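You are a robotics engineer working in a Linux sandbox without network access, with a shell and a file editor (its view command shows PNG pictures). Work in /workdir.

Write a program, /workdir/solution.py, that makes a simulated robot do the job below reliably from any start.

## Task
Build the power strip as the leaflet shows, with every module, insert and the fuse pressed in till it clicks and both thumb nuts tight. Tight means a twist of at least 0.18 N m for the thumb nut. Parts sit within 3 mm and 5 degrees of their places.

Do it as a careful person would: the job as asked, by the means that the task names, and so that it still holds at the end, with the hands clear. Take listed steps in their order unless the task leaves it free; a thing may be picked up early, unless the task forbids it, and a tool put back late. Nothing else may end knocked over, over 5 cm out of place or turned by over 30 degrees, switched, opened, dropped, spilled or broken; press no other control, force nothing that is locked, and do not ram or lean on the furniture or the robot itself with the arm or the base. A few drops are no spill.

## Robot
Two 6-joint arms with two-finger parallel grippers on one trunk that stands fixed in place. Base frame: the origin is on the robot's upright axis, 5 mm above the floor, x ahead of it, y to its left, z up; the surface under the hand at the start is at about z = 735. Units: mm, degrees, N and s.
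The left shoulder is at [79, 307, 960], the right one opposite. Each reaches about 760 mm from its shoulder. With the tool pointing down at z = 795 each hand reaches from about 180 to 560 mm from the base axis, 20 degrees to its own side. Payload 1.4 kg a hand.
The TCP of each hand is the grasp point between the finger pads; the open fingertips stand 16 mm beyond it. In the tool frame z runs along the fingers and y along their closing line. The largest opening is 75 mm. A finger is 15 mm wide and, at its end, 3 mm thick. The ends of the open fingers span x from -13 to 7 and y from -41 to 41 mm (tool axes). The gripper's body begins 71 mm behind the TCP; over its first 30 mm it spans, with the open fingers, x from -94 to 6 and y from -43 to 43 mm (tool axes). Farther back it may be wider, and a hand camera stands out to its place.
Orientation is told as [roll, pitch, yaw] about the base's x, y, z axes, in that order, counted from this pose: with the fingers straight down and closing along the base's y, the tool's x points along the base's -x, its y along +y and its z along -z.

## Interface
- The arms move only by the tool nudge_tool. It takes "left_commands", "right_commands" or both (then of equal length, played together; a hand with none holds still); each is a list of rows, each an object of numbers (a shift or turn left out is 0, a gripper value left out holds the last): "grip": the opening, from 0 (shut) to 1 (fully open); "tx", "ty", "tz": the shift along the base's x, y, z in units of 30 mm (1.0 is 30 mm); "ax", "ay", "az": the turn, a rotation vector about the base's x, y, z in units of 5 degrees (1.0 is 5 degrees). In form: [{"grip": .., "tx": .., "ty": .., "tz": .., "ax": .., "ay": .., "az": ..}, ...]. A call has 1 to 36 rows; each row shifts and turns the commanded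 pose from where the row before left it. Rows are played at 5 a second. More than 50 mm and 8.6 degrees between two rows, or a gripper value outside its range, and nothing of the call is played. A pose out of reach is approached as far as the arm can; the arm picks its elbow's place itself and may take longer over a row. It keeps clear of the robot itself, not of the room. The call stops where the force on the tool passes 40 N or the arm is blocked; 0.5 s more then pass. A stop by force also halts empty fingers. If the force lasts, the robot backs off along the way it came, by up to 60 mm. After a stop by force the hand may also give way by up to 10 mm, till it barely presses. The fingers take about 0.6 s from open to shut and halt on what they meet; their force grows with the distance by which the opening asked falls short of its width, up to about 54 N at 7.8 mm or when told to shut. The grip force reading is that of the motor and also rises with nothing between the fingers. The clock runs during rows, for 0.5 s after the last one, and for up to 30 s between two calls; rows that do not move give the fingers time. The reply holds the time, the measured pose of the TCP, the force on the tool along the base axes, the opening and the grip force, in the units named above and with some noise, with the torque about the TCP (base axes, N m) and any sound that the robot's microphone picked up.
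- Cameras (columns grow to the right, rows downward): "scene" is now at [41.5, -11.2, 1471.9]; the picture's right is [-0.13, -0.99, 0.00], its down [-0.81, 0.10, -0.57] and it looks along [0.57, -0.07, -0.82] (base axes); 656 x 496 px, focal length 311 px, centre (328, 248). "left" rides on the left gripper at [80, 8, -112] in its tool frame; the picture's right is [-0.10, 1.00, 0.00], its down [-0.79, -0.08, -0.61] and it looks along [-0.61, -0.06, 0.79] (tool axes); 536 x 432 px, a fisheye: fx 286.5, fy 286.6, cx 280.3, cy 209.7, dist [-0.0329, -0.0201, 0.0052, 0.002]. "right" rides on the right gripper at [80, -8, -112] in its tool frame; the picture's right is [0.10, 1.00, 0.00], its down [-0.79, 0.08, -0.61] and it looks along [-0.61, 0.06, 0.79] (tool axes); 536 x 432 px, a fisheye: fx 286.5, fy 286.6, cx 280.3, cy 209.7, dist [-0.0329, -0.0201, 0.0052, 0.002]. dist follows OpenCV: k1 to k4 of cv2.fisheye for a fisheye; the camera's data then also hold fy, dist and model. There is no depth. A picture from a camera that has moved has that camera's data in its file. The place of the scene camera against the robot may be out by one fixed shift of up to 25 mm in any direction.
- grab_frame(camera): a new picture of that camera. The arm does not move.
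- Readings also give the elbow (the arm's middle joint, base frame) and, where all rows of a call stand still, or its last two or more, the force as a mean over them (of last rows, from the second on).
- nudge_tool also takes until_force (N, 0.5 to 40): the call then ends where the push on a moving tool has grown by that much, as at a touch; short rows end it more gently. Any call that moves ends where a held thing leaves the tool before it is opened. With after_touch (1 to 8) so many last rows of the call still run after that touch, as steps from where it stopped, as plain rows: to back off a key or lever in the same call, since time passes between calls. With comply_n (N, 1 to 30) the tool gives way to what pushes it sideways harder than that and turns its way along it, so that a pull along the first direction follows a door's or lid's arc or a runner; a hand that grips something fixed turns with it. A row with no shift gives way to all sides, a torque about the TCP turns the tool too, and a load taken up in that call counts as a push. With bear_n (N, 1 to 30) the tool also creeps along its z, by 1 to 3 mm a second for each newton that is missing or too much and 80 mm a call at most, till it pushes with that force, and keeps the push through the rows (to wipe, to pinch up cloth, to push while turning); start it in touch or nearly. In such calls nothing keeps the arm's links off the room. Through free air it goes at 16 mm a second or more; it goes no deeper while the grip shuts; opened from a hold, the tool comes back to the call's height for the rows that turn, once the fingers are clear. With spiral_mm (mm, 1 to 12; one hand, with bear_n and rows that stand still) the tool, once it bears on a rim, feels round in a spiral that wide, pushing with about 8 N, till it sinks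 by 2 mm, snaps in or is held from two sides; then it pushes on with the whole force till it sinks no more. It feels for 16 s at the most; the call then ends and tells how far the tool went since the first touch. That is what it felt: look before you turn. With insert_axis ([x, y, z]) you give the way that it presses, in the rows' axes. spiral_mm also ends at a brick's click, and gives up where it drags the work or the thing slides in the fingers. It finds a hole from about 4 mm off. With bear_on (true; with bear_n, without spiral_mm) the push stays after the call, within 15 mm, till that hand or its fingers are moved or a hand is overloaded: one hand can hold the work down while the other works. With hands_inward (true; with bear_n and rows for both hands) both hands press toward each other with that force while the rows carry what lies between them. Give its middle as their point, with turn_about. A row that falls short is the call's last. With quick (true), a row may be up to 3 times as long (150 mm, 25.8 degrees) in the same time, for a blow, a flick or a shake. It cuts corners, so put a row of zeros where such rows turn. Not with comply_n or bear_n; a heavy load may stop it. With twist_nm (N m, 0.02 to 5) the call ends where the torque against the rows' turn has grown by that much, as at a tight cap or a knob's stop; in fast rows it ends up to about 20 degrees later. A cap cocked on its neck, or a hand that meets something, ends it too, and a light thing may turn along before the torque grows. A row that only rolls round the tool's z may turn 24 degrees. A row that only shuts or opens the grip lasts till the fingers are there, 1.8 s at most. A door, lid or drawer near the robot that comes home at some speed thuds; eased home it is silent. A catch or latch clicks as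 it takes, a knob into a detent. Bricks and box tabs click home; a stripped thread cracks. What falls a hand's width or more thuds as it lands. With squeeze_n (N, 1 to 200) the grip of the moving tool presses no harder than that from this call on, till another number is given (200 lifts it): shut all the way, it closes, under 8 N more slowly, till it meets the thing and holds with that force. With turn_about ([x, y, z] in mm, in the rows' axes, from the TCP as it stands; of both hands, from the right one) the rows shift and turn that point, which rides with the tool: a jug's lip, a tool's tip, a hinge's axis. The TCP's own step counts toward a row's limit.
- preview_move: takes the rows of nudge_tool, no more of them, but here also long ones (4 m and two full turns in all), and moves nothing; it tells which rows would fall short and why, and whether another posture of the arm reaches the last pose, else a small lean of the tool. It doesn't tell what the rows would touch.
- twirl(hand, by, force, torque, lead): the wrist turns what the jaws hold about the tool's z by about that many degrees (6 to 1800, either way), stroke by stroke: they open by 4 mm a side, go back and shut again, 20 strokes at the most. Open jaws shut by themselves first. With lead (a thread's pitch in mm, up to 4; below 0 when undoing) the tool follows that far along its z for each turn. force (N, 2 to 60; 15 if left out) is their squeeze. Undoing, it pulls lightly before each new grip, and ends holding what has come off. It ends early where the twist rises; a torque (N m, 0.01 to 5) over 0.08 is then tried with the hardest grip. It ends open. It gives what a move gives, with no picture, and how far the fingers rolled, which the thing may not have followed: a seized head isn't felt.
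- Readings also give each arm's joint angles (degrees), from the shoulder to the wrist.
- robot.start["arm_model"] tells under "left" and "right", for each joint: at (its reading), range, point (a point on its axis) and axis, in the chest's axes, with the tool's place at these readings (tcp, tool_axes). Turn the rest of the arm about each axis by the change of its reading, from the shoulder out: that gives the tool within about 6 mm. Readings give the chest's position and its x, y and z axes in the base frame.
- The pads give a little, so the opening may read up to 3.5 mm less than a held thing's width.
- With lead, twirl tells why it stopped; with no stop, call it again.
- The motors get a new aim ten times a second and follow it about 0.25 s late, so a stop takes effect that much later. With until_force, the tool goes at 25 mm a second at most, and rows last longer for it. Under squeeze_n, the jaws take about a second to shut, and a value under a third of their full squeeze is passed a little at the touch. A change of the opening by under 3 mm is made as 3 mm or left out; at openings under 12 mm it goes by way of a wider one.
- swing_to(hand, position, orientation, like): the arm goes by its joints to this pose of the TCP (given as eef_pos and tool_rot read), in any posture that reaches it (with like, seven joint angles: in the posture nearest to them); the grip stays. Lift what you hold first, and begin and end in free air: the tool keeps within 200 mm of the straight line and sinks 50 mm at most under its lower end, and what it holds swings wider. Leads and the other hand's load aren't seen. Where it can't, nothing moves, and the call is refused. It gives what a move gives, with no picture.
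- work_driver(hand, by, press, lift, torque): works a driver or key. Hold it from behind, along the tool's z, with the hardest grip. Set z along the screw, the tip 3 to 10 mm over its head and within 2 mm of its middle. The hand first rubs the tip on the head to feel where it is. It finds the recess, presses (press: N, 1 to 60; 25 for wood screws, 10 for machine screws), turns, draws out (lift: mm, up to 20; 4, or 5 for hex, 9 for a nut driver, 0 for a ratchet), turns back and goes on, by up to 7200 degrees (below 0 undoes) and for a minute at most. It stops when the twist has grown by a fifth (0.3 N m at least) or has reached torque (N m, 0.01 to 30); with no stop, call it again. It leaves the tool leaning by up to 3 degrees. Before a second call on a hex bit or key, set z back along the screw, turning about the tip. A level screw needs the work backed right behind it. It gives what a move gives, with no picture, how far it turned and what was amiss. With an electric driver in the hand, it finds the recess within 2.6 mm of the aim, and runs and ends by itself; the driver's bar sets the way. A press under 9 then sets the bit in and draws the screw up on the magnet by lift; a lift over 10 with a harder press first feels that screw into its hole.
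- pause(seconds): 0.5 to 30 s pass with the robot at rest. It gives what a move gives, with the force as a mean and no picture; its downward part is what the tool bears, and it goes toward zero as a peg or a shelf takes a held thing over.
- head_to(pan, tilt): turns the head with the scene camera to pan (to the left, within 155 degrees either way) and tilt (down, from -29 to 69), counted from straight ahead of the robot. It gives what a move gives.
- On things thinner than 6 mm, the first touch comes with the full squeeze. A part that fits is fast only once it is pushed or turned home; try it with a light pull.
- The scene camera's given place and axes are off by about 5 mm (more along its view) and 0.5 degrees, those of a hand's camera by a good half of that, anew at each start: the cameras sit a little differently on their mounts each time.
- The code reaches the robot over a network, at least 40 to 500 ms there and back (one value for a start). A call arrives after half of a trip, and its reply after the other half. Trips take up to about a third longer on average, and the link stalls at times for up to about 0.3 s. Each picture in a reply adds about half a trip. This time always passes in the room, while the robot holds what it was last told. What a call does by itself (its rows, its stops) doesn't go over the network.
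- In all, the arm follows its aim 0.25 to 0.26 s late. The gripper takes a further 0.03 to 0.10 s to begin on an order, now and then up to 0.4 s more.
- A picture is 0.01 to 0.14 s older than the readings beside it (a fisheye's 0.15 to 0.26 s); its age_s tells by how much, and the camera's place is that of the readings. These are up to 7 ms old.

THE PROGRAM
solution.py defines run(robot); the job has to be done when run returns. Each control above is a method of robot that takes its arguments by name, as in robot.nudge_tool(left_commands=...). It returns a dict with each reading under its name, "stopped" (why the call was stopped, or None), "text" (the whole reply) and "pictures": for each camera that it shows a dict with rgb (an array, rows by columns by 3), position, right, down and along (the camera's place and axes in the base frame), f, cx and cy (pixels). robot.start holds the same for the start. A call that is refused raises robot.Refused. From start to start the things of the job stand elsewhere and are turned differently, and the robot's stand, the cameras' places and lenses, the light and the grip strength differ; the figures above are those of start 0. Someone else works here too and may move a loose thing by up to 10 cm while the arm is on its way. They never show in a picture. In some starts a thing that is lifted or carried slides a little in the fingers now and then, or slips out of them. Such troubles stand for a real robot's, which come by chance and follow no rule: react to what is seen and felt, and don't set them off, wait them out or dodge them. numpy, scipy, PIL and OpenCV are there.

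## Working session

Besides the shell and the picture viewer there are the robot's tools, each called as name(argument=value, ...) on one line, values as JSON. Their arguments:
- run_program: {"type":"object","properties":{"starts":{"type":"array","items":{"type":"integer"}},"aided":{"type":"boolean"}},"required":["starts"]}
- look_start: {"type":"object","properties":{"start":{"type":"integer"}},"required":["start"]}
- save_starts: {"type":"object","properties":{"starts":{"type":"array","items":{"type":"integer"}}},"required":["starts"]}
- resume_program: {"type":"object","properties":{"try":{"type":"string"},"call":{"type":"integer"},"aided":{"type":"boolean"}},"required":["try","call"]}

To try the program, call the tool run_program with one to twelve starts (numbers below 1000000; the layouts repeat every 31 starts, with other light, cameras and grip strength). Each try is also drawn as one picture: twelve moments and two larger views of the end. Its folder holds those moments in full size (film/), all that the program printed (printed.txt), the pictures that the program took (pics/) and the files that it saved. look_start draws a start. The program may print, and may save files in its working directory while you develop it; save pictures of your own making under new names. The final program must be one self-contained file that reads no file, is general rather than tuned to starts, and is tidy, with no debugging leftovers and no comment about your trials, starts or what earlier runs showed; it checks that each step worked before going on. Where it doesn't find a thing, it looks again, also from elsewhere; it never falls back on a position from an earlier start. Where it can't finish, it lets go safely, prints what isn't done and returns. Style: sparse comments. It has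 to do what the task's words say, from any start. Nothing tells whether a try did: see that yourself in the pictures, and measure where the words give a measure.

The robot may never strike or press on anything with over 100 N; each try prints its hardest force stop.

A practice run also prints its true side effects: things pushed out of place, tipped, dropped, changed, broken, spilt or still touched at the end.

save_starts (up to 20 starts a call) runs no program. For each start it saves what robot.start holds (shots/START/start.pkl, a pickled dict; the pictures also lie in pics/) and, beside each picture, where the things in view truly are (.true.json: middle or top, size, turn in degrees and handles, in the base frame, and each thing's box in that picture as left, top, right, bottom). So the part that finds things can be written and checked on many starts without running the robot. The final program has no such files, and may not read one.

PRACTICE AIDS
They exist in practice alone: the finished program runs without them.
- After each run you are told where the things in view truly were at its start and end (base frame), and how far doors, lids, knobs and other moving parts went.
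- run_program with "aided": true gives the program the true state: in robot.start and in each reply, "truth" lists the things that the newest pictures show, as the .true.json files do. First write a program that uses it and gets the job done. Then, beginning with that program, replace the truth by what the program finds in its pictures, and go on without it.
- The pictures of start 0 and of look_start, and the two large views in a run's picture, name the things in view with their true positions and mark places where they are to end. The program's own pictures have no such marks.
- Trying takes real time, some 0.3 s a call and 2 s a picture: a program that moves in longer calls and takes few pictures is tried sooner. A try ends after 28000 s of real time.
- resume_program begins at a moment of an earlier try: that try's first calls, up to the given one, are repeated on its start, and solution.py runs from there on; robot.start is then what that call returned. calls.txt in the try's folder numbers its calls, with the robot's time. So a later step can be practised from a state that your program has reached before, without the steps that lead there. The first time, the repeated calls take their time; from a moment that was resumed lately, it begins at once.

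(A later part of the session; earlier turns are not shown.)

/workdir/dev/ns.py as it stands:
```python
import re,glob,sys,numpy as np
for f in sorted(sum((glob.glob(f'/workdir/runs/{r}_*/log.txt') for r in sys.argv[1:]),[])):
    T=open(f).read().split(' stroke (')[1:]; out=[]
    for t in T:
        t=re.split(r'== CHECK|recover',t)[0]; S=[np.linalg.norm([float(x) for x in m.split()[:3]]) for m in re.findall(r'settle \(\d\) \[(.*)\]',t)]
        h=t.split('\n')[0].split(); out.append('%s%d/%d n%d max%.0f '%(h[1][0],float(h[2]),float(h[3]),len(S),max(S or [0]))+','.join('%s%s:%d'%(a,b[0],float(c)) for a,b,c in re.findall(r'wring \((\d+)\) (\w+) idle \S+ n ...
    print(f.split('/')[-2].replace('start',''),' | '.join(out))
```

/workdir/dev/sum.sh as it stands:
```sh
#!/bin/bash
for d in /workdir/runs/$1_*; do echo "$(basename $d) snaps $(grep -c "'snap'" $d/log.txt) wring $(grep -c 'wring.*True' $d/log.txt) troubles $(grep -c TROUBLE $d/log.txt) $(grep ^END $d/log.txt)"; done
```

```bash
cd /workdir; dev/sum.sh 061; python3 dev/ns.py 061; for d in runs/061_*; do echo $d; grep NUT $d/log.txt | cut -c1-110 | head -40; done | head -120
```

```text
061_start179 snaps 9 wring 3 troubles 2 END 930 4532s undone []
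061_start180 snaps 9 wring 3 troubles 2 END 818 3661s undone []
061_start182 snaps 9 wring 3 troubles 1 END 773 3409s undone []
061_start183 snaps 9 wring 3 troubles 2 END 817 3641s undone []
061_start184 snaps 9 wring 3 troubles 0 END 885 3997s undone []
061_start185 snaps 9 wring 3 troubles 2 END 972 4792s undone []
061_start186 snaps 9 wring 3 troubles 0 END 925 4119s undone []
061_start187 snaps 7 wring 0 troubles 8 END 513 2218s undone [blue insert yellow insert cover nut nut]
061_start188 snaps 9 wring 3 troubles 0 END 809 3721s undone []
061_start189 snaps 9 wring 1 troubles 4 END 961 5045s undone [nut]
061_start190 snaps 9 wring 1 troubles 5 END 1030 5019s undone [nut]
061_start191 snaps 9 wring 3 troubles 2 END 869 3551s undone []
061_179 l150/24 n20 max3 3T:74 | r180/16 n20 max2 5T:52 | l150/24 n1 max2 2T:68
061_180 l232/0 n10 max1 6T:36 | r90/8 n26 max2 5T:36 | l240/-8 n1 max0 8T:43
061_182 r232/0 n10 max1 3T:40 | l97/-8 n24 max2 4T:44 | r232/8 n1 max1 3T:41
061_183 l225/8 n12 max2 3T:40 | r97/8 n26 max2 5T:38 | l225/8 n1 max1 3T:42
061_184 l210/8 n14 max2 3T:45 | r105/16 n27 max2 4T:46 | l210/8 n1 max1 3T:48
061_185 l210/8 n14 max2 6T:40 | r97/8 n29 max2 7T:43 | l210/8 n1 max3 5T:45
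061_186 r240/0 n12 max1 6T:43 | l60/16 n48 max2 8T:37 | r232/8 n1 max1 4T:45
061_187 
061_188 l240/0 n12 max1 4T:47 | r90/16 n30 max2 3T:43 | l240/0 n1 max1 5T:45
061_189 l210/8 n14 max2 4T:44 | r67/24 n10 max2 
061_190 l225/8 n14 max2 4T:39 | r45/56 n42 max3 
061_191 l210/8 n12 max2 6T:44 | r105/16 n23 max2 11T:40 | l210/8 n1 max1 7T:48
runs/061_start179
NUT 703 {'centre': [563.0, 131.0, 790.0], 'yaw': -158.0, 'tilt': 0, 'foot_top_z': [782.0, 798.0]}
NUT 710 {'centre': [562.0, 131.0, 790.0], 'yaw': 58.0, 'tilt': 0, 'foot_top_z': [782.0, 797.0]}
NUT 718 {'centre': [562.0, 131.0, 789.0], 'yaw': -86.0, 'tilt': 0, 'foot_top_z': [782.0, 797.0]}
NUT 725 {'centre': [562.0, 131.0, 789.0], 'yaw': 131.0, 'tilt': 0, 'foot_top_z': [781.0, 796.0]}
NUT 732 {'centre': [563.0, 131.0, 788.0], 'yaw': -12.0, 'tilt': 0, 'foot_top_z': [781.0, 796.0]}
NUT 741 {'centre': [562.0, 131.0, 788.0], 'yaw': -88.0, 'tilt': 0, 'foot_top_z': [781.0, 796.0]}
NUT 749 {'centre': [562.0, 131.0, 788.0], 'yaw': -89.0, 'tilt': 0, 'foot_top_z': [781.0, 796.0]}
NUT 849 {'centre': [563.0, -198.0, 790.0], 'yaw': 38.0, 'tilt': 0, 'foot_top_z': [782.0, 797.0]}
NUT 858 {'centre': [563.0, -198.0, 789.0], 'yaw': -134.0, 'tilt': 0, 'foot_top_z': [782.0, 797.0]}
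NUT 865 {'centre': [563.0, -198.0, 789.0], 'yaw': 55.0, 'tilt': 0, 'foot_top_z': [781.0, 796.0]}
NUT 872 {'centre': [563.0, -198.0, 788.0], 'yaw': -115.0, 'tilt': 0, 'foot_top_z': [781.0, 796.0]}
NUT 880 {'centre': [563.0, -198.0, 788.0], 'yaw': -152.0, 'tilt': 0, 'foot_top_z': [781.0, 796.0]}
NUT 888 {'centre': [563.0, -198.0, 788.0], 'yaw': -153.0, 'tilt': 0, 'foot_top_z': [781.0, 796.0]}
NUT 895 {'centre': [563.0, -198.0, 788.0], 'yaw': -156.0, 'tilt': 0, 'foot_top_z': [781.0, 796.0]}
NUT 903 {'centre': [562.0, -198.0, 788.0], 'yaw': -157.0, 'tilt': 0, 'foot_top_z': [781.0, 796.0]}
NUT 913 {'centre': [562.0, -198.0, 788.0], 'yaw': -165.0, 'tilt': 0, 'foot_top_z': [781.0, 796.0]}
NUT 925 {'centre': [562.0, 131.0, 789.0], 'yaw': -88.0, 'tilt': 0, 'foot_top_z': [781.0, 796.0]}
runs/061_start180
NUT 573 {'centre': [427.0, 132.0, 780.0], 'yaw': -133.0, 'tilt': 0, 'foot_top_z': [773.0, 788.0]}
NUT 585 {'centre': [427.0, 132.0, 780.0], 'yaw': -143.0, 'tilt': 0, 'foot_top_z': [773.0, 788.0]}
NUT 769 {'centre': [421.0, -189.0, 780.0], 'yaw': -109.0, 'tilt': 0, 'foot_top_z': [773.0, 788.0]}
NUT 776 {'centre': [421.0, -189.0, 780.0], 'yaw': 169.0, 'tilt': 0, 'foot_top_z': [773.0, 788.0]}
NUT 784 {'centre': [421.0, -189.0, 780.0], 'yaw': 121.0, 'tilt': 0, 'foot_top_z': [773.0, 788.0]}
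NUT 794 {'centre': [421.0, -189.0, 780.0], 'yaw': 114.0, 'tilt': 0, 'foot_top_z': [773.0, 788.0]}
NUT 813 {'centre': [428.0, 131.0, 780.0], 'yaw': -150.0, 'tilt': 0, 'foot_top_z': [773.0, 788.0]}
runs/061_start182
NUT 565 {'centre': [423.0, -27.0, 790.0], 'yaw': -26.0, 'tilt': 0, 'foot_top_z': [782.0, 798.0]}
NUT 574 {'centre': [423.0, -27.0, 790.0], 'yaw': -31.0, 'tilt': 0, 'foot_top_z': [782.0, 798.0]}
NUT 730 {'centre': [465.0, 311.0, 790.0], 'yaw': -163.0, 'tilt': 0, 'foot_top_z': [782.0, 798.0]}
NUT 738 {'centre': [465.0, 311.0, 790.0], 'yaw': 106.0, 'tilt': 0, 'foot_top_z': [782.0, 798.0]}
NUT 745 {'centre': [465.0, 311.0, 790.0], 'yaw': 85.0, 'tilt': 0, 'foot_top_z': [782.0, 798.0]}
NUT 754 {'centre': [465.0, 311.0, 790.0], 'yaw': 76.0, 'tilt': 0, 'foot_top_z': [782.0, 798.0]}
NUT 768 {'centre': [423.0, -27.0, 790.0], 'yaw': -34.0, 'tilt': 0, 'foot_top_z': [782.0, 798.0]}
runs/061_start183
NUT 586 {'centre': [497.0, 108.0, 788.0], 'yaw': -132.0, 'tilt': 0, 'foot_top_z': [781.0, 795.0]}
NUT 593 {'centre': [497.0, 108.0, 788.0], 'yaw': -146.0, 'tilt': 0, 'foot_top_z': [781.0, 795.0]}
NUT 601 {'centre': [497.0, 108.0, 788.0], 'yaw': -150.0, 'tilt': 0, 'foot_top_z': [781.0, 795.0]}
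NUT 759 {'centre': [463.0, -204.0, 789.0], 'yaw': 41.0, 'tilt': 0, 'foot_top_z': [782.0, 796.0]}
NUT 767 {'centre': [463.0, -204.0, 789.0], 'yaw': -47.0, 'tilt': 0, 'foot_top_z': [781.0, 796.0]}
NUT 774 {'centre': [463.0, -204.0, 788.0], 'yaw': -139.0, 'tilt': 0, 'foot_top_z': [781.0, 796.0]}
NUT 781 {'centre': [463.0, -204.0, 788.0], 'yaw': 139.0, 'tilt': 0, 'foot_top_z': [781.0, 796.0]}
NUT 789 {'centre': [463.0, -204.0, 788.0], 'yaw': 115.0, 'tilt': 0, 'foot_top_z': [781.0, 795.0]}
NUT 799 {'centre': [463.0, -204.0, 788.0], 'yaw': 108.0, 'tilt': 0, 'foot_top_z': [781.0, 795.0]}
NUT 812 {'centre': [498.0, 107.0, 788.0], 'yaw': -154.0, 'tilt': 0, 'foot_top_z': [781.0, 795.0]}
runs/061_start184
NUT 627 {'centre': [531.0, 231.0, 787.0], 'yaw': 152.0, 'tilt': 0, 'foot_top_z': [779.0, 795.0]}
NUT 634 {'centre': [531.0, 231.0, 786.0], 'yaw': -44.0, 'tilt': 0, 'foot_top_z': [778.0, 794.0]}
NUT 641 {'centre': [531.0, 231.0, 786.0], 'yaw': 113.0, 'tilt': 0, 'foot_top_z': [778.0, 794.0]}
NUT 649 {'centre': [531.0, 231.0, 786.0], 'yaw': 53.0, 'tilt': 0, 'foot_top_z': [778.0, 793.0]}
NUT 657 {'centre': [531.0, 231.0, 786.0], 'yaw': 49.0, 'tilt': 0, 'foot_top_z': [778.0, 794.0]}
NUT 814 {'centre': [511.0, -109.0, 787.0], 'yaw': -164.0, 'tilt': 0, 'foot_top_z': [779.0, 795.0]}
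NUT 821 {'centre': [511.0, -109.0, 787.0], 'yaw': 100.0, 'tilt': 0, 'foot_top_z': [779.0, 795.0]}
NUT 829 {'centre': [511.0, -109.0, 787.0], 'yaw': 3.0, 'tilt': 0, 'foot_top_z': [779.0, 794.0]}
NUT 836 {'centre': [511.0, -109.0, 786.0], 'yaw': -93.0, 'tilt': 0, 'foot_top_z': [778.0, 794.0]}
NUT 843 {'centre': [511.0, -109.0, 786.0], 'yaw': 172.0, 'tilt': 0, 'foot_top_z': [778.0, 794.0]}
NUT 851 {'centre': [511.0, -109.0, 786.0], 'yaw': 74.0, 'tilt': 0, 'foot_top_z': [778.0, 794.0]}
NUT 858 {'centre': [510.0, -109.0, 786.0], 'yaw': 15.0, 'tilt': 0, 'foot_top_z': [778.0, 793.0]}
NUT 867 {'centre': [510.0, -109.0, 786.0], 'yaw': 8.0, 'tilt': 0, 'foot_top_z': [778.0, 793.0]}
NUT 880 {'centre': [531.0, 231.0, 786.0], 'yaw': 46.0, 'tilt': 0, 'foot_top_z': [778.0, 793.0]}
runs/061_start185
NUT 694 {'centre': [539.0, 145.0, 786.0], 'yaw': 75.0, 'tilt': 0, 'foot_top_z': [779.0, 793.0]}
NUT 701 {'centre': [539.0, 145.0, 785.0], 'yaw': -131.0, 'tilt': 0, 'foot_top_z': [778.0, 792.0]}
NUT 708 {'centre': [539.0, 145.0, 785.0], 'yaw': 27.0, 'tilt': 0, 'foot_top_z': [778.0, 792.0]}
NUT 716 {'centre': [539.0, 145.0, 785.0], 'yaw': -7.0, 'tilt': 0, 'foot_top_z': [778.0, 792.0]}
NUT 728 {'centre': [539.0, 145.0, 785.0], 'yaw': -18.0, 'tilt': 0, 'foot_top_z': [778.0, 792.0]}
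NUT 886 {'centre': [424.0, -135.0, 786.0], 'yaw': -118.0, 'tilt': 0, 'foot_top_z': [779.0, 793.0]}
NUT 894 {'centre': [423.0, -135.0, 786.0], 'yaw': 153.0, 'tilt': 0, 'foot_top_z': [779.0, 793.0]}
NUT 901 {'centre': [423.0, -135.0, 786.0], 'yaw': 61.0, 'tilt': 0, 'foot_top_z': [779.0, 793.0]}
NUT 908 {'centre': [423.0, -134.0, 786.0], 'yaw': -28.0, 'tilt': 0, 'foot_top_z': [779.0, 793.0]}
NUT 917 {'centre': [421.0, -134.0, 785.0], 'yaw': -119.0, 'tilt': 0, 'foot_top_z': [778.0, 792.0]}
NUT 924 {'centre': [421.0, -134.0, 785.0], 'yaw': 152.0, 'tilt': 0, 'foot_top_z': [778.0, 792.0]}
NUT 931 {'centre': [421.0, -133.0, 785.0], 'yaw': 60.0, 'tilt': 0, 'foot_top_z': [778.0, 792.0]}
NUT 940 {'centre': [419.0, -133.0, 785.0], 'yaw': 30.0, 'tilt': 0, 'foot_top_z': [778.0, 792.0]}
NUT 952 {'centre': [420.0, -133.0, 785.0], 'yaw': 20.0, 'tilt': 0, 'foot_top_z': [778.0, 792.0]}
NUT 967 {'centre': [540.0, 144.0, 785.0], 'yaw': -23.0, 'tilt': 0, 'foot_top_z': [778.0, 792.0]}
runs/061_start186
NUT 533 {'centre': [490.0, -223.0, 785.0], 'yaw': -1.0, 'tilt': 0, 'foot_top_z': [777.0, 793.0]}
NUT 541 {'centre': [490.0, -223.0, 784.0], 'yaw': 127.0, 'tilt': 0, 'foot_top_z': [777.0, 792.0]}
NUT 548 {'centre': [490.0, -223.0, 784.0], 'yaw': 7.0, 'tilt': 0, 'foot_top_z': [776.0, 792.0]}
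NUT 559 {'centre': [490.0, -223.0, 784.0], 'yaw': 2.0, 'tilt': 0, 'foot_top_z': [776.0, 792.0]}
NUT 811 {'centre': [543.0, 102.0, 785.0], 'yaw': 174.0, 'tilt': 0, 'foot_top_z': [778.0, 793.0]}
NUT 819 {'centre': [543.0, 102.0, 785.0], 'yaw': 120.0, 'tilt': 0, 'foot_top_z': [778.0, 793.0]}
NUT 826 {'centre': [543.0, 102.0, 785.0], 'yaw': 68.0, 'tilt': 0, 'foot_top_z': [778.0, 793.0]}
NUT 833 {'centre': [543.0, 102.0, 785.0], 'yaw': 12.0, 'tilt': 0, 'foot_top_z': [777.0, 793.0]}
NUT 841 {'centre': [543.0, 102.0, 785.0], 'yaw': -39.0, 'tilt': 0, 'foot_top_z': [777.0, 793.0]}
NUT 848 {'centre': [543.0, 102.0, 785.0], 'yaw': -91.0, 'tilt': 0, 'foot_top_z': [777.0, 792.0]}
NUT 855 {'centre': [543.0, 102.0, 785.0], 'yaw': -143.0, 'tilt': 0, 'foot_top_z': [777.0, 792.0]}
NUT 864 {'centre': [543.0, 102.0, 784.0], 'yaw': 164.0, 'tilt': 0, 'foot_top_z': [777.0, 792.0]}
NUT 871 {'centre': [543.0, 102.0, 784.0], 'yaw': 115.0, 'tilt': 0, 'foot_top_z': [777.0, 792.0]}
NUT 878 {'centre': [543.0, 102.0, 784.0], 'yaw': 63.0, 'tilt': 0, 'foot_top_z': [776.0, 792.0]}
NUT 886 {'centre': [543.0, 102.0, 784.0], 'yaw': 11.0, 'tilt': 0, 'foot_top_z': [776.0, 792.0]}
NUT 893 {'centre': [543.0, 102.0, 784.0], 'yaw': -25.0, 'tilt': 0, 'foot_top_z': [776.0, 792.0]}
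NUT 906 {'centre': [543.0, 102.0, 784.0], 'yaw': -36.0, 'tilt': 0, 'foot_top_z': [776.0, 792.0]}
NUT 920 {'centre': [490.0, -224.0, 784.0], 'yaw': 2.0, 'tilt': 0, 'foot_top_z': [776.0, 792.0]}
runs/061_start187
runs/061_start188
NUT 542 {'centre': [440.0, 110.0, 786.0], 'yaw': 22.0, 'tilt': 0, 'foot_top_z': [778.0, 794.0]}
NUT 550 {'centre': [440.0, 110.0, 786.0], 'yaw': 148.0, 'tilt': 0, 'foot_top_z': [778.0, 794.0]}
NUT 557 {'centre': [440.0, 110.0, 786.0], 'yaw': 121.0, 'tilt': 0, 'foot_top_z': [778.0, 794.0]}
NUT 566 {'centre': [440.0, 110.0, 786.0], 'yaw': 116.0, 'tilt': 0, 'foot_top_z': [778.0, 794.0]}
NUT 737 {'centre': [429.0, -240.0, 787.0], 'yaw': 47.0, 'tilt': 0, 'foot_top_z': [779.0, 795.0]}
NUT 744 {'centre': [429.0, -240.0, 787.0], 'yaw': -35.0, 'tilt': 0, 'foot_top_z': [779.0, 795.0]}
NUT 752 {'centre': [429.0, -240.0, 786.0], 'yaw': -116.0, 'tilt': 0, 'foot_top_z': [778.0, 795.0]}
NUT 759 {'centre': [429.0, -240.0, 786.0], 'yaw': 162.0, 'tilt': 0, 'foot_top_z': [778.0, 794.0]}
NUT 766 {'centre': [429.0, -240.0, 786.0], 'yaw': 79.0, 'tilt': 0, 'foot_top_z': [778.0, 794.0]}
NUT 774 {'centre': [429.0, -240.0, 786.0], 'yaw': -2.0, 'tilt': 0, 'foot_top_z': [778.0, 794.0]}
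NUT 781 {'centre': [429.0, -240.0, 786.0], 'yaw': -55.0, 'tilt': 0, 'foot_top_z': [778.0, 794.0]}
NUT 789 {'centre': [429.0, -240.0, 786.0], 'yaw': -59.0, 'tilt': 0, 'foot_top_z': [778.0, 794.0]}
NUT 804 {'centre': [440.0, 110.0, 786.0], 'yaw': 113.0, 'tilt': 0, 'foot_top_z': [778.0, 794.0]}
runs/061_start189
NUT 816 {'centre': [553.0, 265.0, 797.0], 'yaw': 67.0, 'tilt': 0, 'foot_top_z': [789.0, 805.0]}
NUT 823 {'centre': [553.0, 265.0, 797.0], 'yaw': -135.0, 'tilt': 0, 'foot_top_z': [789.0, 804.0]}
NUT 830 {'centre': [553.0, 265.0, 796.0], 'yaw': 27.0, 'tilt': 0, 'foot_top_z': [788.0, 804.0]}
NUT 838 {'centre': [552.0, 265.0, 796.0], 'yaw': -95.0, 'tilt': 0, 'foot_top_z': [788.0, 804.0]}
NUT 847 {'centre': [552.0, 265.0, 796.0], 'yaw': -100.0, 'tilt': 0, 'foot_top_z': [788.0, 804.0]}
runs/061_start190
NUT 696 {'centre': [531.0, 282.0, 786.0], 'yaw': 100.0, 'tilt': 0, 'foot_top_z': [779.0, 793.0]}
NUT 703 {'centre': [531.0, 282.0, 786.0], 'yaw': -117.0, 'tilt': 0, 'foot_top_z': [779.0, 793.0]}
NUT 710 {'centre': [531.0, 282.0, 785.0], 'yaw': 92.0, 'tilt': 0, 'foot_top_z': [778.0, 792.0]}
```

```bash
cd /workdir && for s in 189 190; do echo == $s; cat runs/061_start$s/printed.txt | cut -c1-250; grep -n TROUBLE runs/061_start$s/log.txt | cut -c1-250; tail -30 runs/061_start$s/log.txt | cut -c1-220; done
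```

```text
== 189
white module: the white module isn't where it should be
charger: the left arm stopped short: stopped in row 9 (left hand): the held thing left the tool; the commanded pose is now the measured one
70:TROUBLE 147 the white module isn't to be found
120:TROUBLE 253 the white module isn't where it should be
234:TROUBLE 462 the left arm stopped short: stopped in row 9 (left hand): the held thing left the tool; the commanded pose is now the measured one
580:TROUBLE 954 the right arm stopped short: ["row 5 (row 5: the arm can't take that pose from this posture; short by 3.0 mm and 5.0 degrees)"]
  File "/workdir/dev/built.py", line 2028, in persist
    step(seat)
    ~~~~^^^^^^
  File "/workdir/dev/built.py", line 2045, in install
    self.tighten(seat)
    ~~~~~~~~~~~~^^^^^^
  File "/workdir/dev/built.py", line 2233, in tighten
    arm.follow(np.r_[[arm.q], back[:1], back], rest=1)
    ~~~~~~~~~~^^^^^^^^^^^^^^^^^^^^^^^^^^^^^^^^^^^^^^^^
  File "/workdir/dev/built.py", line 727, in follow
    self.play(path[1:] + drag(self.side, path[1:]) * np.tanh(25 * len(path) * np.diff(path, axis=0)), **options)
    ~~~~~~~~~^^^^^^^^^^^^^^^^^^^^^^^^^^^^^^^^^^^^^^^^^^^^^^^^^^^^^^^^^^^^^^^^^^^^^^^^^^^^^^^^^^^^^^^^^^^^^^^^^^^
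  File "/workdir/dev/built.py", line 2330, in play
    q0=self.q; _play(self,*a,**k); MOVES.append((ROBOT.n,self.side,sys._getframe(2).f_code.co_name if sys._getframe(1).f_code.co_name=='follow' else sys._getframe(1).f_code.co_name,q0,self.q,self.aim,self.reply[self.name
               ~~~~~^^^^^^^^^^^^^
  File "/workdir/dev/built.py", line 709, in play
    self.read(self.robot.nudge_tool(**{self.name + "_commands": rows[first:first + 36]}, **options))
              ~~~~~~~~~~~~~~~~~~~~~^^^^^^^^^^^^^^^^^^^^^^^^^^^^^^^^^^^^^^^^^^^^^^^^^^^^^^^^^^^^^^^^
  File "/workdir/dev/built.py", line 2289, in f
    if time.time()-T0>LIMIT: raise RuntimeError('time limit')
                             ^^^^^^^^^^^^^^^^^^^^^^^^^^^^^^^^
RuntimeError: time limit

== CHECKPOINT 950 end 5002s cpu 1006
950 recover
   !call 953 nudge_tool {'right hand out of reach, approached as far as the arm can': "row 5 (row 5: the arm can't take that pose from this posture; short by 3.0 mm and 5.0 degrees)"}
TROUBLE 954 the right arm stopped short: ["row 5 (row 5: the arm can't take that pose from this posture; short by 3.0 mm and 5.0 degrees)"]
954 recover
     see 961 channel 0.90 221 [0.2 -0.1 -0.0] 
END 961 5045s undone [nut]
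== 190
end block: the end block doesn't sit in its place
end block: the fingers missed the end block
end block: the end block doesn't sit in its place
end block: the channel isn't where it should be
51:TROUBLE 66 no hand can look at [828. 480. 755.]
250:TROUBLE 323 the end block doesn't sit in its place
258:TROUBLE 338 the fingers missed the end block
293:TROUBLE 388 the end block doesn't sit in its place
305:TROUBLE 407 the channel isn't where it should be
   1020 settle (2) [1.8 -0.6 1.4 0.4 -0.6 0.1]
   1022 spin (2) 5
Traceback (most recent call last):
  File "/workdir/dev/built.py", line 2391, in whole
    if not seat.done: job.persist(job.install,seat,ATTEMPTS); checkpoint(job,seat.kind)
                      ~~~~~~~~~~~^^^^^^^^^^^^^^^^^^^^^^^^^^^
  File "/workdir/dev/built.py", line 2028, in persist
    step(seat)
    ~~~~^^^^^^
  File "/workdir/dev/built.py", line 2045, in install
    self.tighten(seat)
    ~~~~~~~~~~~~^^^^^^
  File "/workdir/dev/built.py", line 2228, in tighten
    arm.play(gap=opening, rest=1, squeeze_n=200)
    ~~~~~~~~^^^^^^^^^^^^^^^^^^^^^^^^^^^^^^^^^^^^
  File "/workdir/dev/built.py", line 2330, in play
    q0=self.q; _play(self,*a,**k); MOVES.append((ROBOT.n,self.side,sys._getframe(2).f_code.co_name if sys._getframe(1).f_code.co_name=='follow' else sys._getframe(1).f_code.co_name,q0,self.q,self.aim,self.reply[self.name
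               ~~~~~^^^^^^^^^^^^^
  File "/workdir/dev/built.py", line 709, in play
    self.read(self.robot.nudge_tool(**{self.name + "_commands": rows[first:first + 36]}, **options))
              ~~~~~~~~~~~~~~~~~~~~~^^^^^^^^^^^^^^^^^^^^^^^^^^^^^^^^^^^^^^^^^^^^^^^^^^^^^^^^^^^^^^^^
  File "/workdir/dev/built.py", line 2289, in f
    if time.time()-T0>LIMIT: raise RuntimeError('time limit')
                             ^^^^^^^^^^^^^^^^^^^^^^^^^^^^^^^^
RuntimeError: time limit

== CHECKPOINT 1023 end 5003s cpu 655
1023 recover
     see 1030 channel 0.93 209 [0.5 -0.2 -0.2] 
END 1030 5019s undone [nut]
```

```bash
cd /workdir && cat dev/harness.py
```

```text
# ======================= dev harness
import pickle, time, traceback, os, sys
np.set_printoptions(precision=2,suppress=True,linewidth=200)
KIND={'module channel':'channel','strip cover':'cover','charger module':'charger','thumb nut':'nut','fuse carrier':'fuse'}
LOGF=None; VIEWS=[]; TRUTH=[]
def fmt(x):
    if isinstance(x,(np.ndarray,list,tuple)): return '['+' '.join(fmt(v) for v in x)+']'
    if isinstance(x,(float,np.floating)): return '%.1f'%x
    if isinstance(x,Part): return x.kind
    if isinstance(x,Arm): return x.name
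    return str(x)
def log(*a):
    global LOGF
    LOGF=LOGF or open('log.txt','w'); print(*map(fmt,a),file=LOGF,flush=True)
class Proxy:
    def __init__(s,r,n=0): s.r=r; s.n=n; s.start=r.start; s.Refused=r.Refused; s.c=s.t=s.cs=0
    def __getattr__(s,k):
        def f(**kw):
            if time.time()-T0>LIMIT: raise RuntimeError('time limit')
            s.n+=1; c=time.process_time()-s.c; out=getattr(s.r,k)(**kw); s.c=time.process_time()
            rows=len(kw.get('left_commands',kw.get('right_commands',[]))); dt=out.get('t',s.t)-s.t; s.cs+=c
            if 't' in out:
                if s.t and dt-s.cs>rows/5+3.5: log('   !call',s.n,'slow',dt,'rows',rows,'cpu',s.cs)
                s.t=out['t']; s.cs=0
            if out.get('truth'): TRUTH[:]=out['truth']
            x={k:v for k,v in out.items() if v and not k.startswith(('left_','right_','chest','head','left joints','right joints')) and k not in('t','text','truth','pictures','stops so far') and not k.startswith('stopped in')}
            if x: log('   !call',s.n,k,x)
            return out
        return f
def flush_view():
    if VIEWS:
        pickle.dump(MOVES,open('moves.pkl','wb'))
        n,pic,view,ms,gap=VIEWS.pop(); os.makedirs('v',exist_ok=True)
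        pickle.dump(dict(pic={**pic,'rgb':cv2.imencode('.png',np.asarray(pic['rgb']))[1]},ms=ms,gap=gap),open(f'v/{n}.pkl','wb'))
_measure=Belief.measure
def measure(self,view,part,*a,**k):
    self.orient(view); P0=inv(view.pose)@self.pose(part); f=_measure(self,view,part,*a,**k)
    if f.expected and VIEWS and VIEWS[0][2] is view:
        self.orient(view); VIEWS[0][3].append((part.kind,self.pose(part),self.scale,view.pose,view.arm and self.tool(view.arm)[0],[(p.kind,self.pose(p)) for p in self.parts if p is not part]))
        log('     see',VIEWS[0][0],part.kind,'%.2f'%f.share,int(f.count),fmt(offset(P0,inv(view.pose)@self.pose(part))[:3]),'' if f.good else 'BAD')
    return f
Belief.measure=measure
_vinit=View.__init__
def vinit(self,picture,arm=None):
    _vinit(self,picture,arm)
    if ROBOT: flush_view(); VIEWS.append((ROBOT.n,{**picture,"arm":arm and (arm.name,arm.q,arm.aim)},self,[],arm and arm.gap))
View.__init__=vinit; ROBOT=None
def traced(cls,name,before=None,after=None):
    if not hasattr(cls,name): return
    f=getattr(cls,name)
    def g(self,*a,**k):
        n=ROBOT.n if ROBOT else 0
        if before and ROBOT: log(ROBOT.n,name,*before(self,*a,**k))
        out=f(self,*a,**k)
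        if after and ROBOT: log('  ',ROBOT.n,name,f'({ROBOT.n-n})',*after(self,out,*a,**k))
        return out
    setattr(cls,name,g)
_play=Arm.play; MOVES=[]
def play(self,*a,**k):
    q0=self.q; _play(self,*a,**k); MOVES.append((ROBOT.n,self.side,sys._getframe(2).f_code.co_name if sys._getframe(1).f_code.co_name=='follow' else sys._getframe(1).f_code.co_name,q0,self.q,self.aim,self.reply[self.name+'_force'],self.reply[self.name+'_ft_torque'],self.gap))
Arm.play=play
def lean(T): return angle(-T[:3,2],UP)*np.sign(-T[2,0] or 1)
traced(Rig,'settle',after=lambda s,o,arm,tool,tol,frame=np.eye(4),*a,**k:[offset(tool@frame,s.tool(arm)@frame)])
traced(Handling,'take',before=lambda s,p,m:[p,m.arm,'at',s.belief.pose(p)[:3,3],'w',m.width,'lean',lean(s.belief.pose(p)@m.grasp),'->',lean(m.target@m.grasp),m.target[:3,3],'final' if m.final else 'stage',m.cost],
   after=lambda s,o,p,m:['gap',m.arm.gap,'inhand',offset(np.eye(4),p.local@m.grasp)])
def truth_near(p):
    if TRUTH: t=min(TRUTH,key=lambda t:norm(np.array(t['centre'])-p)); return {k:v for k,v in t.items() if k!='size'}
def checkpoint(job,name):
    job.robot=None; pickle.dump(MOVES,open('moves.pkl','wb'))
    for a in job.arms: a.robot=None; a.reply={k:v for k,v in a.reply.items() if k not in('pictures','truth')}
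    pickle.dump((job,ROBOT.n),open(f'c{ROBOT.n}.pkl','wb')); log('== CHECKPOINT',ROBOT.n,name,'%.0fs'%(time.time()-T0),'cpu %.0f'%time.process_time()); job.robot=ROBOT
    for a in job.arms: a.robot=ROBOT
def begin(robot,cls,state=None):
    global ROBOT,T0
    ROBOT=Proxy(robot); T0=time.time()
    if not state: pickle.dump({**robot.start,'pictures':{k:{**p,'rgb':None} for k,p in robot.start['pictures'].items()}},open('start.pkl','wb')); return cls(ROBOT)
    state=[s for s in state.split(',') if s.split('/')[0].split('_')[1]==os.getcwd().split('_')[-1]] or [state]
    job,ROBOT.n=pickle.load(open(f'/workdir/runs/{state[0]}.pkl','rb')); job.robot=ROBOT; job.__class__=cls
    for a in job.arms: a.robot=ROBOT
    return job
def rel(job,part,goal): return offset(np.eye(4),inv(goal)@job.belief.pose(part))
traced(Assembly,'lower',after=lambda s,o,seat,p,g,d:[rel(s,p,s.home(seat,g))[:3]])
traced(Assembly,'press',after=lambda s,o,p,g,f,*y:['F%.0f'%f,rel(s,p,g)[:3]])
def nut_angle(job,seat,arm):
    if not TRUTH or seat.turns<5: return []
    ROBOT.grab_frame(camera=arm.name); p=job.home(seat)[:3,3]; T=[t for t in TRUTH if t['name']=='thumb nut' and norm(t['centre']-p)<60]
    log('NUT',ROBOT.n,T and {k:v for k,v in T[0].items() if k not in('size','name','box')}); return []
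traced(Assembly,'wring',after=lambda s,o,seat,arm,p:[o,'idle',np.median(seat.twists or 0)*100,'now',arm.twist*100,'turns',seat.turns]+nut_angle(s,seat,arm))
traced(Assembly,'spin',after=lambda s,o,seat,arm,p:[round(arm.twist*100)]+nut_angle(s,seat,arm))
traced(Assembly,'stroke',after=lambda s,o,seat:[o[0],len(o[1])*7.5,lean(o[1][0])])
traced(Handling,'fingertips',after=lambda s,o,*a:[float(o[0]),o[1],lean(o[2])])
traced(Handling,'draw_channel',after=lambda s,o:[o,s.belief.pose(s.channel)[:2,3]] if o else [])
traced(Handling,'lift',after=lambda s,o,p,h:[] if o else ['STUCK'])
traced(Handling,'recover',before=lambda s:[])
traced(Scout,'seek',before=lambda s,k,a:[k])
def tr(job,p):
    c=middle_of(p.kind,job.belief.scale,job.belief.pose(p)); t=truth_near(c)
    return [t['name'],np.array(t['centre'])-c,t['tilt']] if t else []
traced(Assembly,'admit',after=lambda s,o,seat:[rel(s,seat.part,s.home(seat,s.belief.pose(seat.part)))[2],*tr(s,seat.part)[1:]])
traced(Assembly,'gauge',after=lambda s,o,*a:[float(o)])
_id=Search.identify
def identify(self,kind,lead,rest):
    f=_id(self,kind,lead,rest); c=middle_of(kind,self.belief.scale,f.pose); t=truth_near(c)
    if ROBOT: print(ROBOT.n,kind,'%.2f %.2f %.2f n%d rest%.0f'%(lead[3],f.share,f.colour,f.expected,angle(rest[2,:3],UP)),fmt(c),t and (t['name'],round(norm(np.array(t['centre'])-c))),file=open('ident.txt','a'))
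    return f
Search.identify=identify
_tinit=Trouble.__init__
def tinit(self,*a): _tinit(self,*a); log('TROUBLE',ROBOT.n,*a)
Trouble.__init__=tinit
def survey(job):
    job.survey(); B=job.belief; log('survey table',B.table,'scale',B.scale*1000,'missing',[k for k,n in KIT.items() if len(job.known(k))<n]); job.overview()
    for p in B.parts[2:]:
        t=tr(job,p)
        if t and (norm(t[1])>12 or p.kind.split()[-1][:4] not in t[0]): log('  ??',p,B.pose(p)[:3,3],*t)
    checkpoint(job,'survey')
def whole(robot,state=None,upto=15):
    job=begin(robot,Assembly,state)
    try:
        if not state: survey(job)
        for seat in job.seats[:upto]:
            if not seat.done: job.persist(job.install,seat,ATTEMPTS); checkpoint(job,seat.kind)
        if upto>14: job.persist(job.tighten,job.seats[-2],ATTEMPTS)
    except Exception: log(traceback.format_exc())
    global LIMIT; LIMIT+=600
    try: checkpoint(job,'end'); job.withdraw()
    except Exception: log(traceback.format_exc())
    flush_view(); log('END',ROBOT.n,'%.0fs'%(time.time()-T0),'undone',[s.kind for s in job.seats[:upto] if not s.done])
ATTEMPTS=7; LIMIT=5000
```

```bash
cd /workdir && sed -i 's/LIMIT=5000/LIMIT=9000/' dev/harness.py; python3 dev/lg.py 061_187 400 513 | cut -c1-260; grep -n "force on the tool" runs/061_start183/log.txt | cut -c1-250
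```

```text
 s2[-1.9 .5 -4.3] 408 seek blue insert 412 fingertips (0) 4.2 left 56 412 fingertips (0) 4 left 56 @415 blu .73 40 [-2.2 -.5 3.5] s2[1.9 3.3 7.6] 422 seek blue insert 429 fingertips (0) inf left 0 429 fingertips (0) 6.2 left 64
TROUBLE 432 the left arm stopped short: stopped in row 16 (left hand): the force on the tool passed its limit at 44 N 432 recover 439 fingertips (0) inf left 0 439 fingertips (0) 8 left 72
TROUBLE 442 the left arm stopped short: stopped in row 36 (left hand): the force on the tool passed its limit at 41 N 442 recover 449 fingertips (0) inf left 0 449 fingertips (0) 8.2 left 64 @452 blu .74 63 [2.2 -.7 -2.7]
TROUBLE 456 the left arm stopped short: stopped in row 8 (left hand): the force on the tool passed its limit at 40 N 456 recover 463 fingertips (0) inf left 0 463 fingertips (0) 10.1 left 72 @466 blu .70 38 [1.1 2.4 2.4]
TROUBLE 468 the left arm stopped short: stopped in row 11 (left hand): the force on the tool passed its limit at 40 N 468 recover 475 fingertips (0) inf left 0 475 fingertips (0) 10.1 left 64 @477 blu .74 59 [4.1 .1 -1] s2[-2.3 1.3 8.9] 485 seek blue insert 49
TROUBLE 497 the left arm stopped short: stopped in row 14 (left hand): the force on the tool passed its limit at 40 N 497 recover 504 fingertips (0) inf left 0 504 fingertips (0) 12.1 left 64
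TROUBLE 506 the left arm stopped short: stopped in row 19 (left hand): the force on the tool passed its limit at 40 N
Traceback (most recent call last):
File "/workdir/dev/built.py", line 2391, in whole if not seat.done: job.persist(job.install,seat,ATTEMPTS); checkpoint(job,seat.kind)
File "/workdir/dev/built.py", line 2028, in persist step(seat)
File "/workdir/dev/built.py", line 2040, in install self.insert(seat)
File "/workdir/dev/built.py", line 2107, in insert part, target = self.fetch(seat.kind, goals, MOST_FORCE if else seat.push)
File "/workdir/dev/built.py", line 1860, in fetch self.draw_near(part)
File "/workdir/dev/built.py", line 1928, in draw_near tool = self.approach(part, arm, inv(belief.pose(part)) @ tool, PEEP)
File "/workdir/dev/built.py", line 1781, in approach self.travel(arm, raised(planned, HOVER), gap=gap, rest=4)
File "/workdir/dev/built.py", line 1466, in travel self.cross(arm, self.belief.joints(arm, tool), **options)
File "/workdir/dev/built.py", line 1493, in cross arm.follow(np.concatenate([[start], np.concatenate(legs)[1:], [goal]]), **options)
File "/workdir/dev/built.py", line 727, in follow self.play(path[1:] + drag(self.side, path[1:]) * np.tanh(25 * len(path) * np.diff(path, axis=0)), **options)
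File "/workdir/dev/built.py", line 2330, in play q0=self.q; _play(self,*a,**k); MOVES.append((ROBOT.n,self.side,sys._getframe(2).f_code.co_name if sys._getframe(1).f_code.co_name=='follow' else sys._getframe(1).f_code.co_name,q0,self.q,self.aim,self.reply[self
File "/workdir/dev/built.py", line 716, in play raise Trouble(f"the {self.name} arm stopped short: {complaint}") built.Trouble: the left arm stopped short: stopped in row 19 (left hand): the force on the tool passed its limit at 40 N 
== 506 end 2210s 506 recover END 513 2218s undone [blue insert yellow insert cover nut nut]
157:   !call 201 nudge_tool {'stopped': 'stopped in row 2 (right hand): the force on the tool passed its limit at 40 N (the readings are from after the stop); the commanded pose is now the measured one', 'heard': 'snap'}
158:TROUBLE 202 the right arm stopped short: stopped in row 2 (right hand): the force on the tool passed its limit at 40 N (the readings are from after the stop); the commanded pose is now the measured one
```

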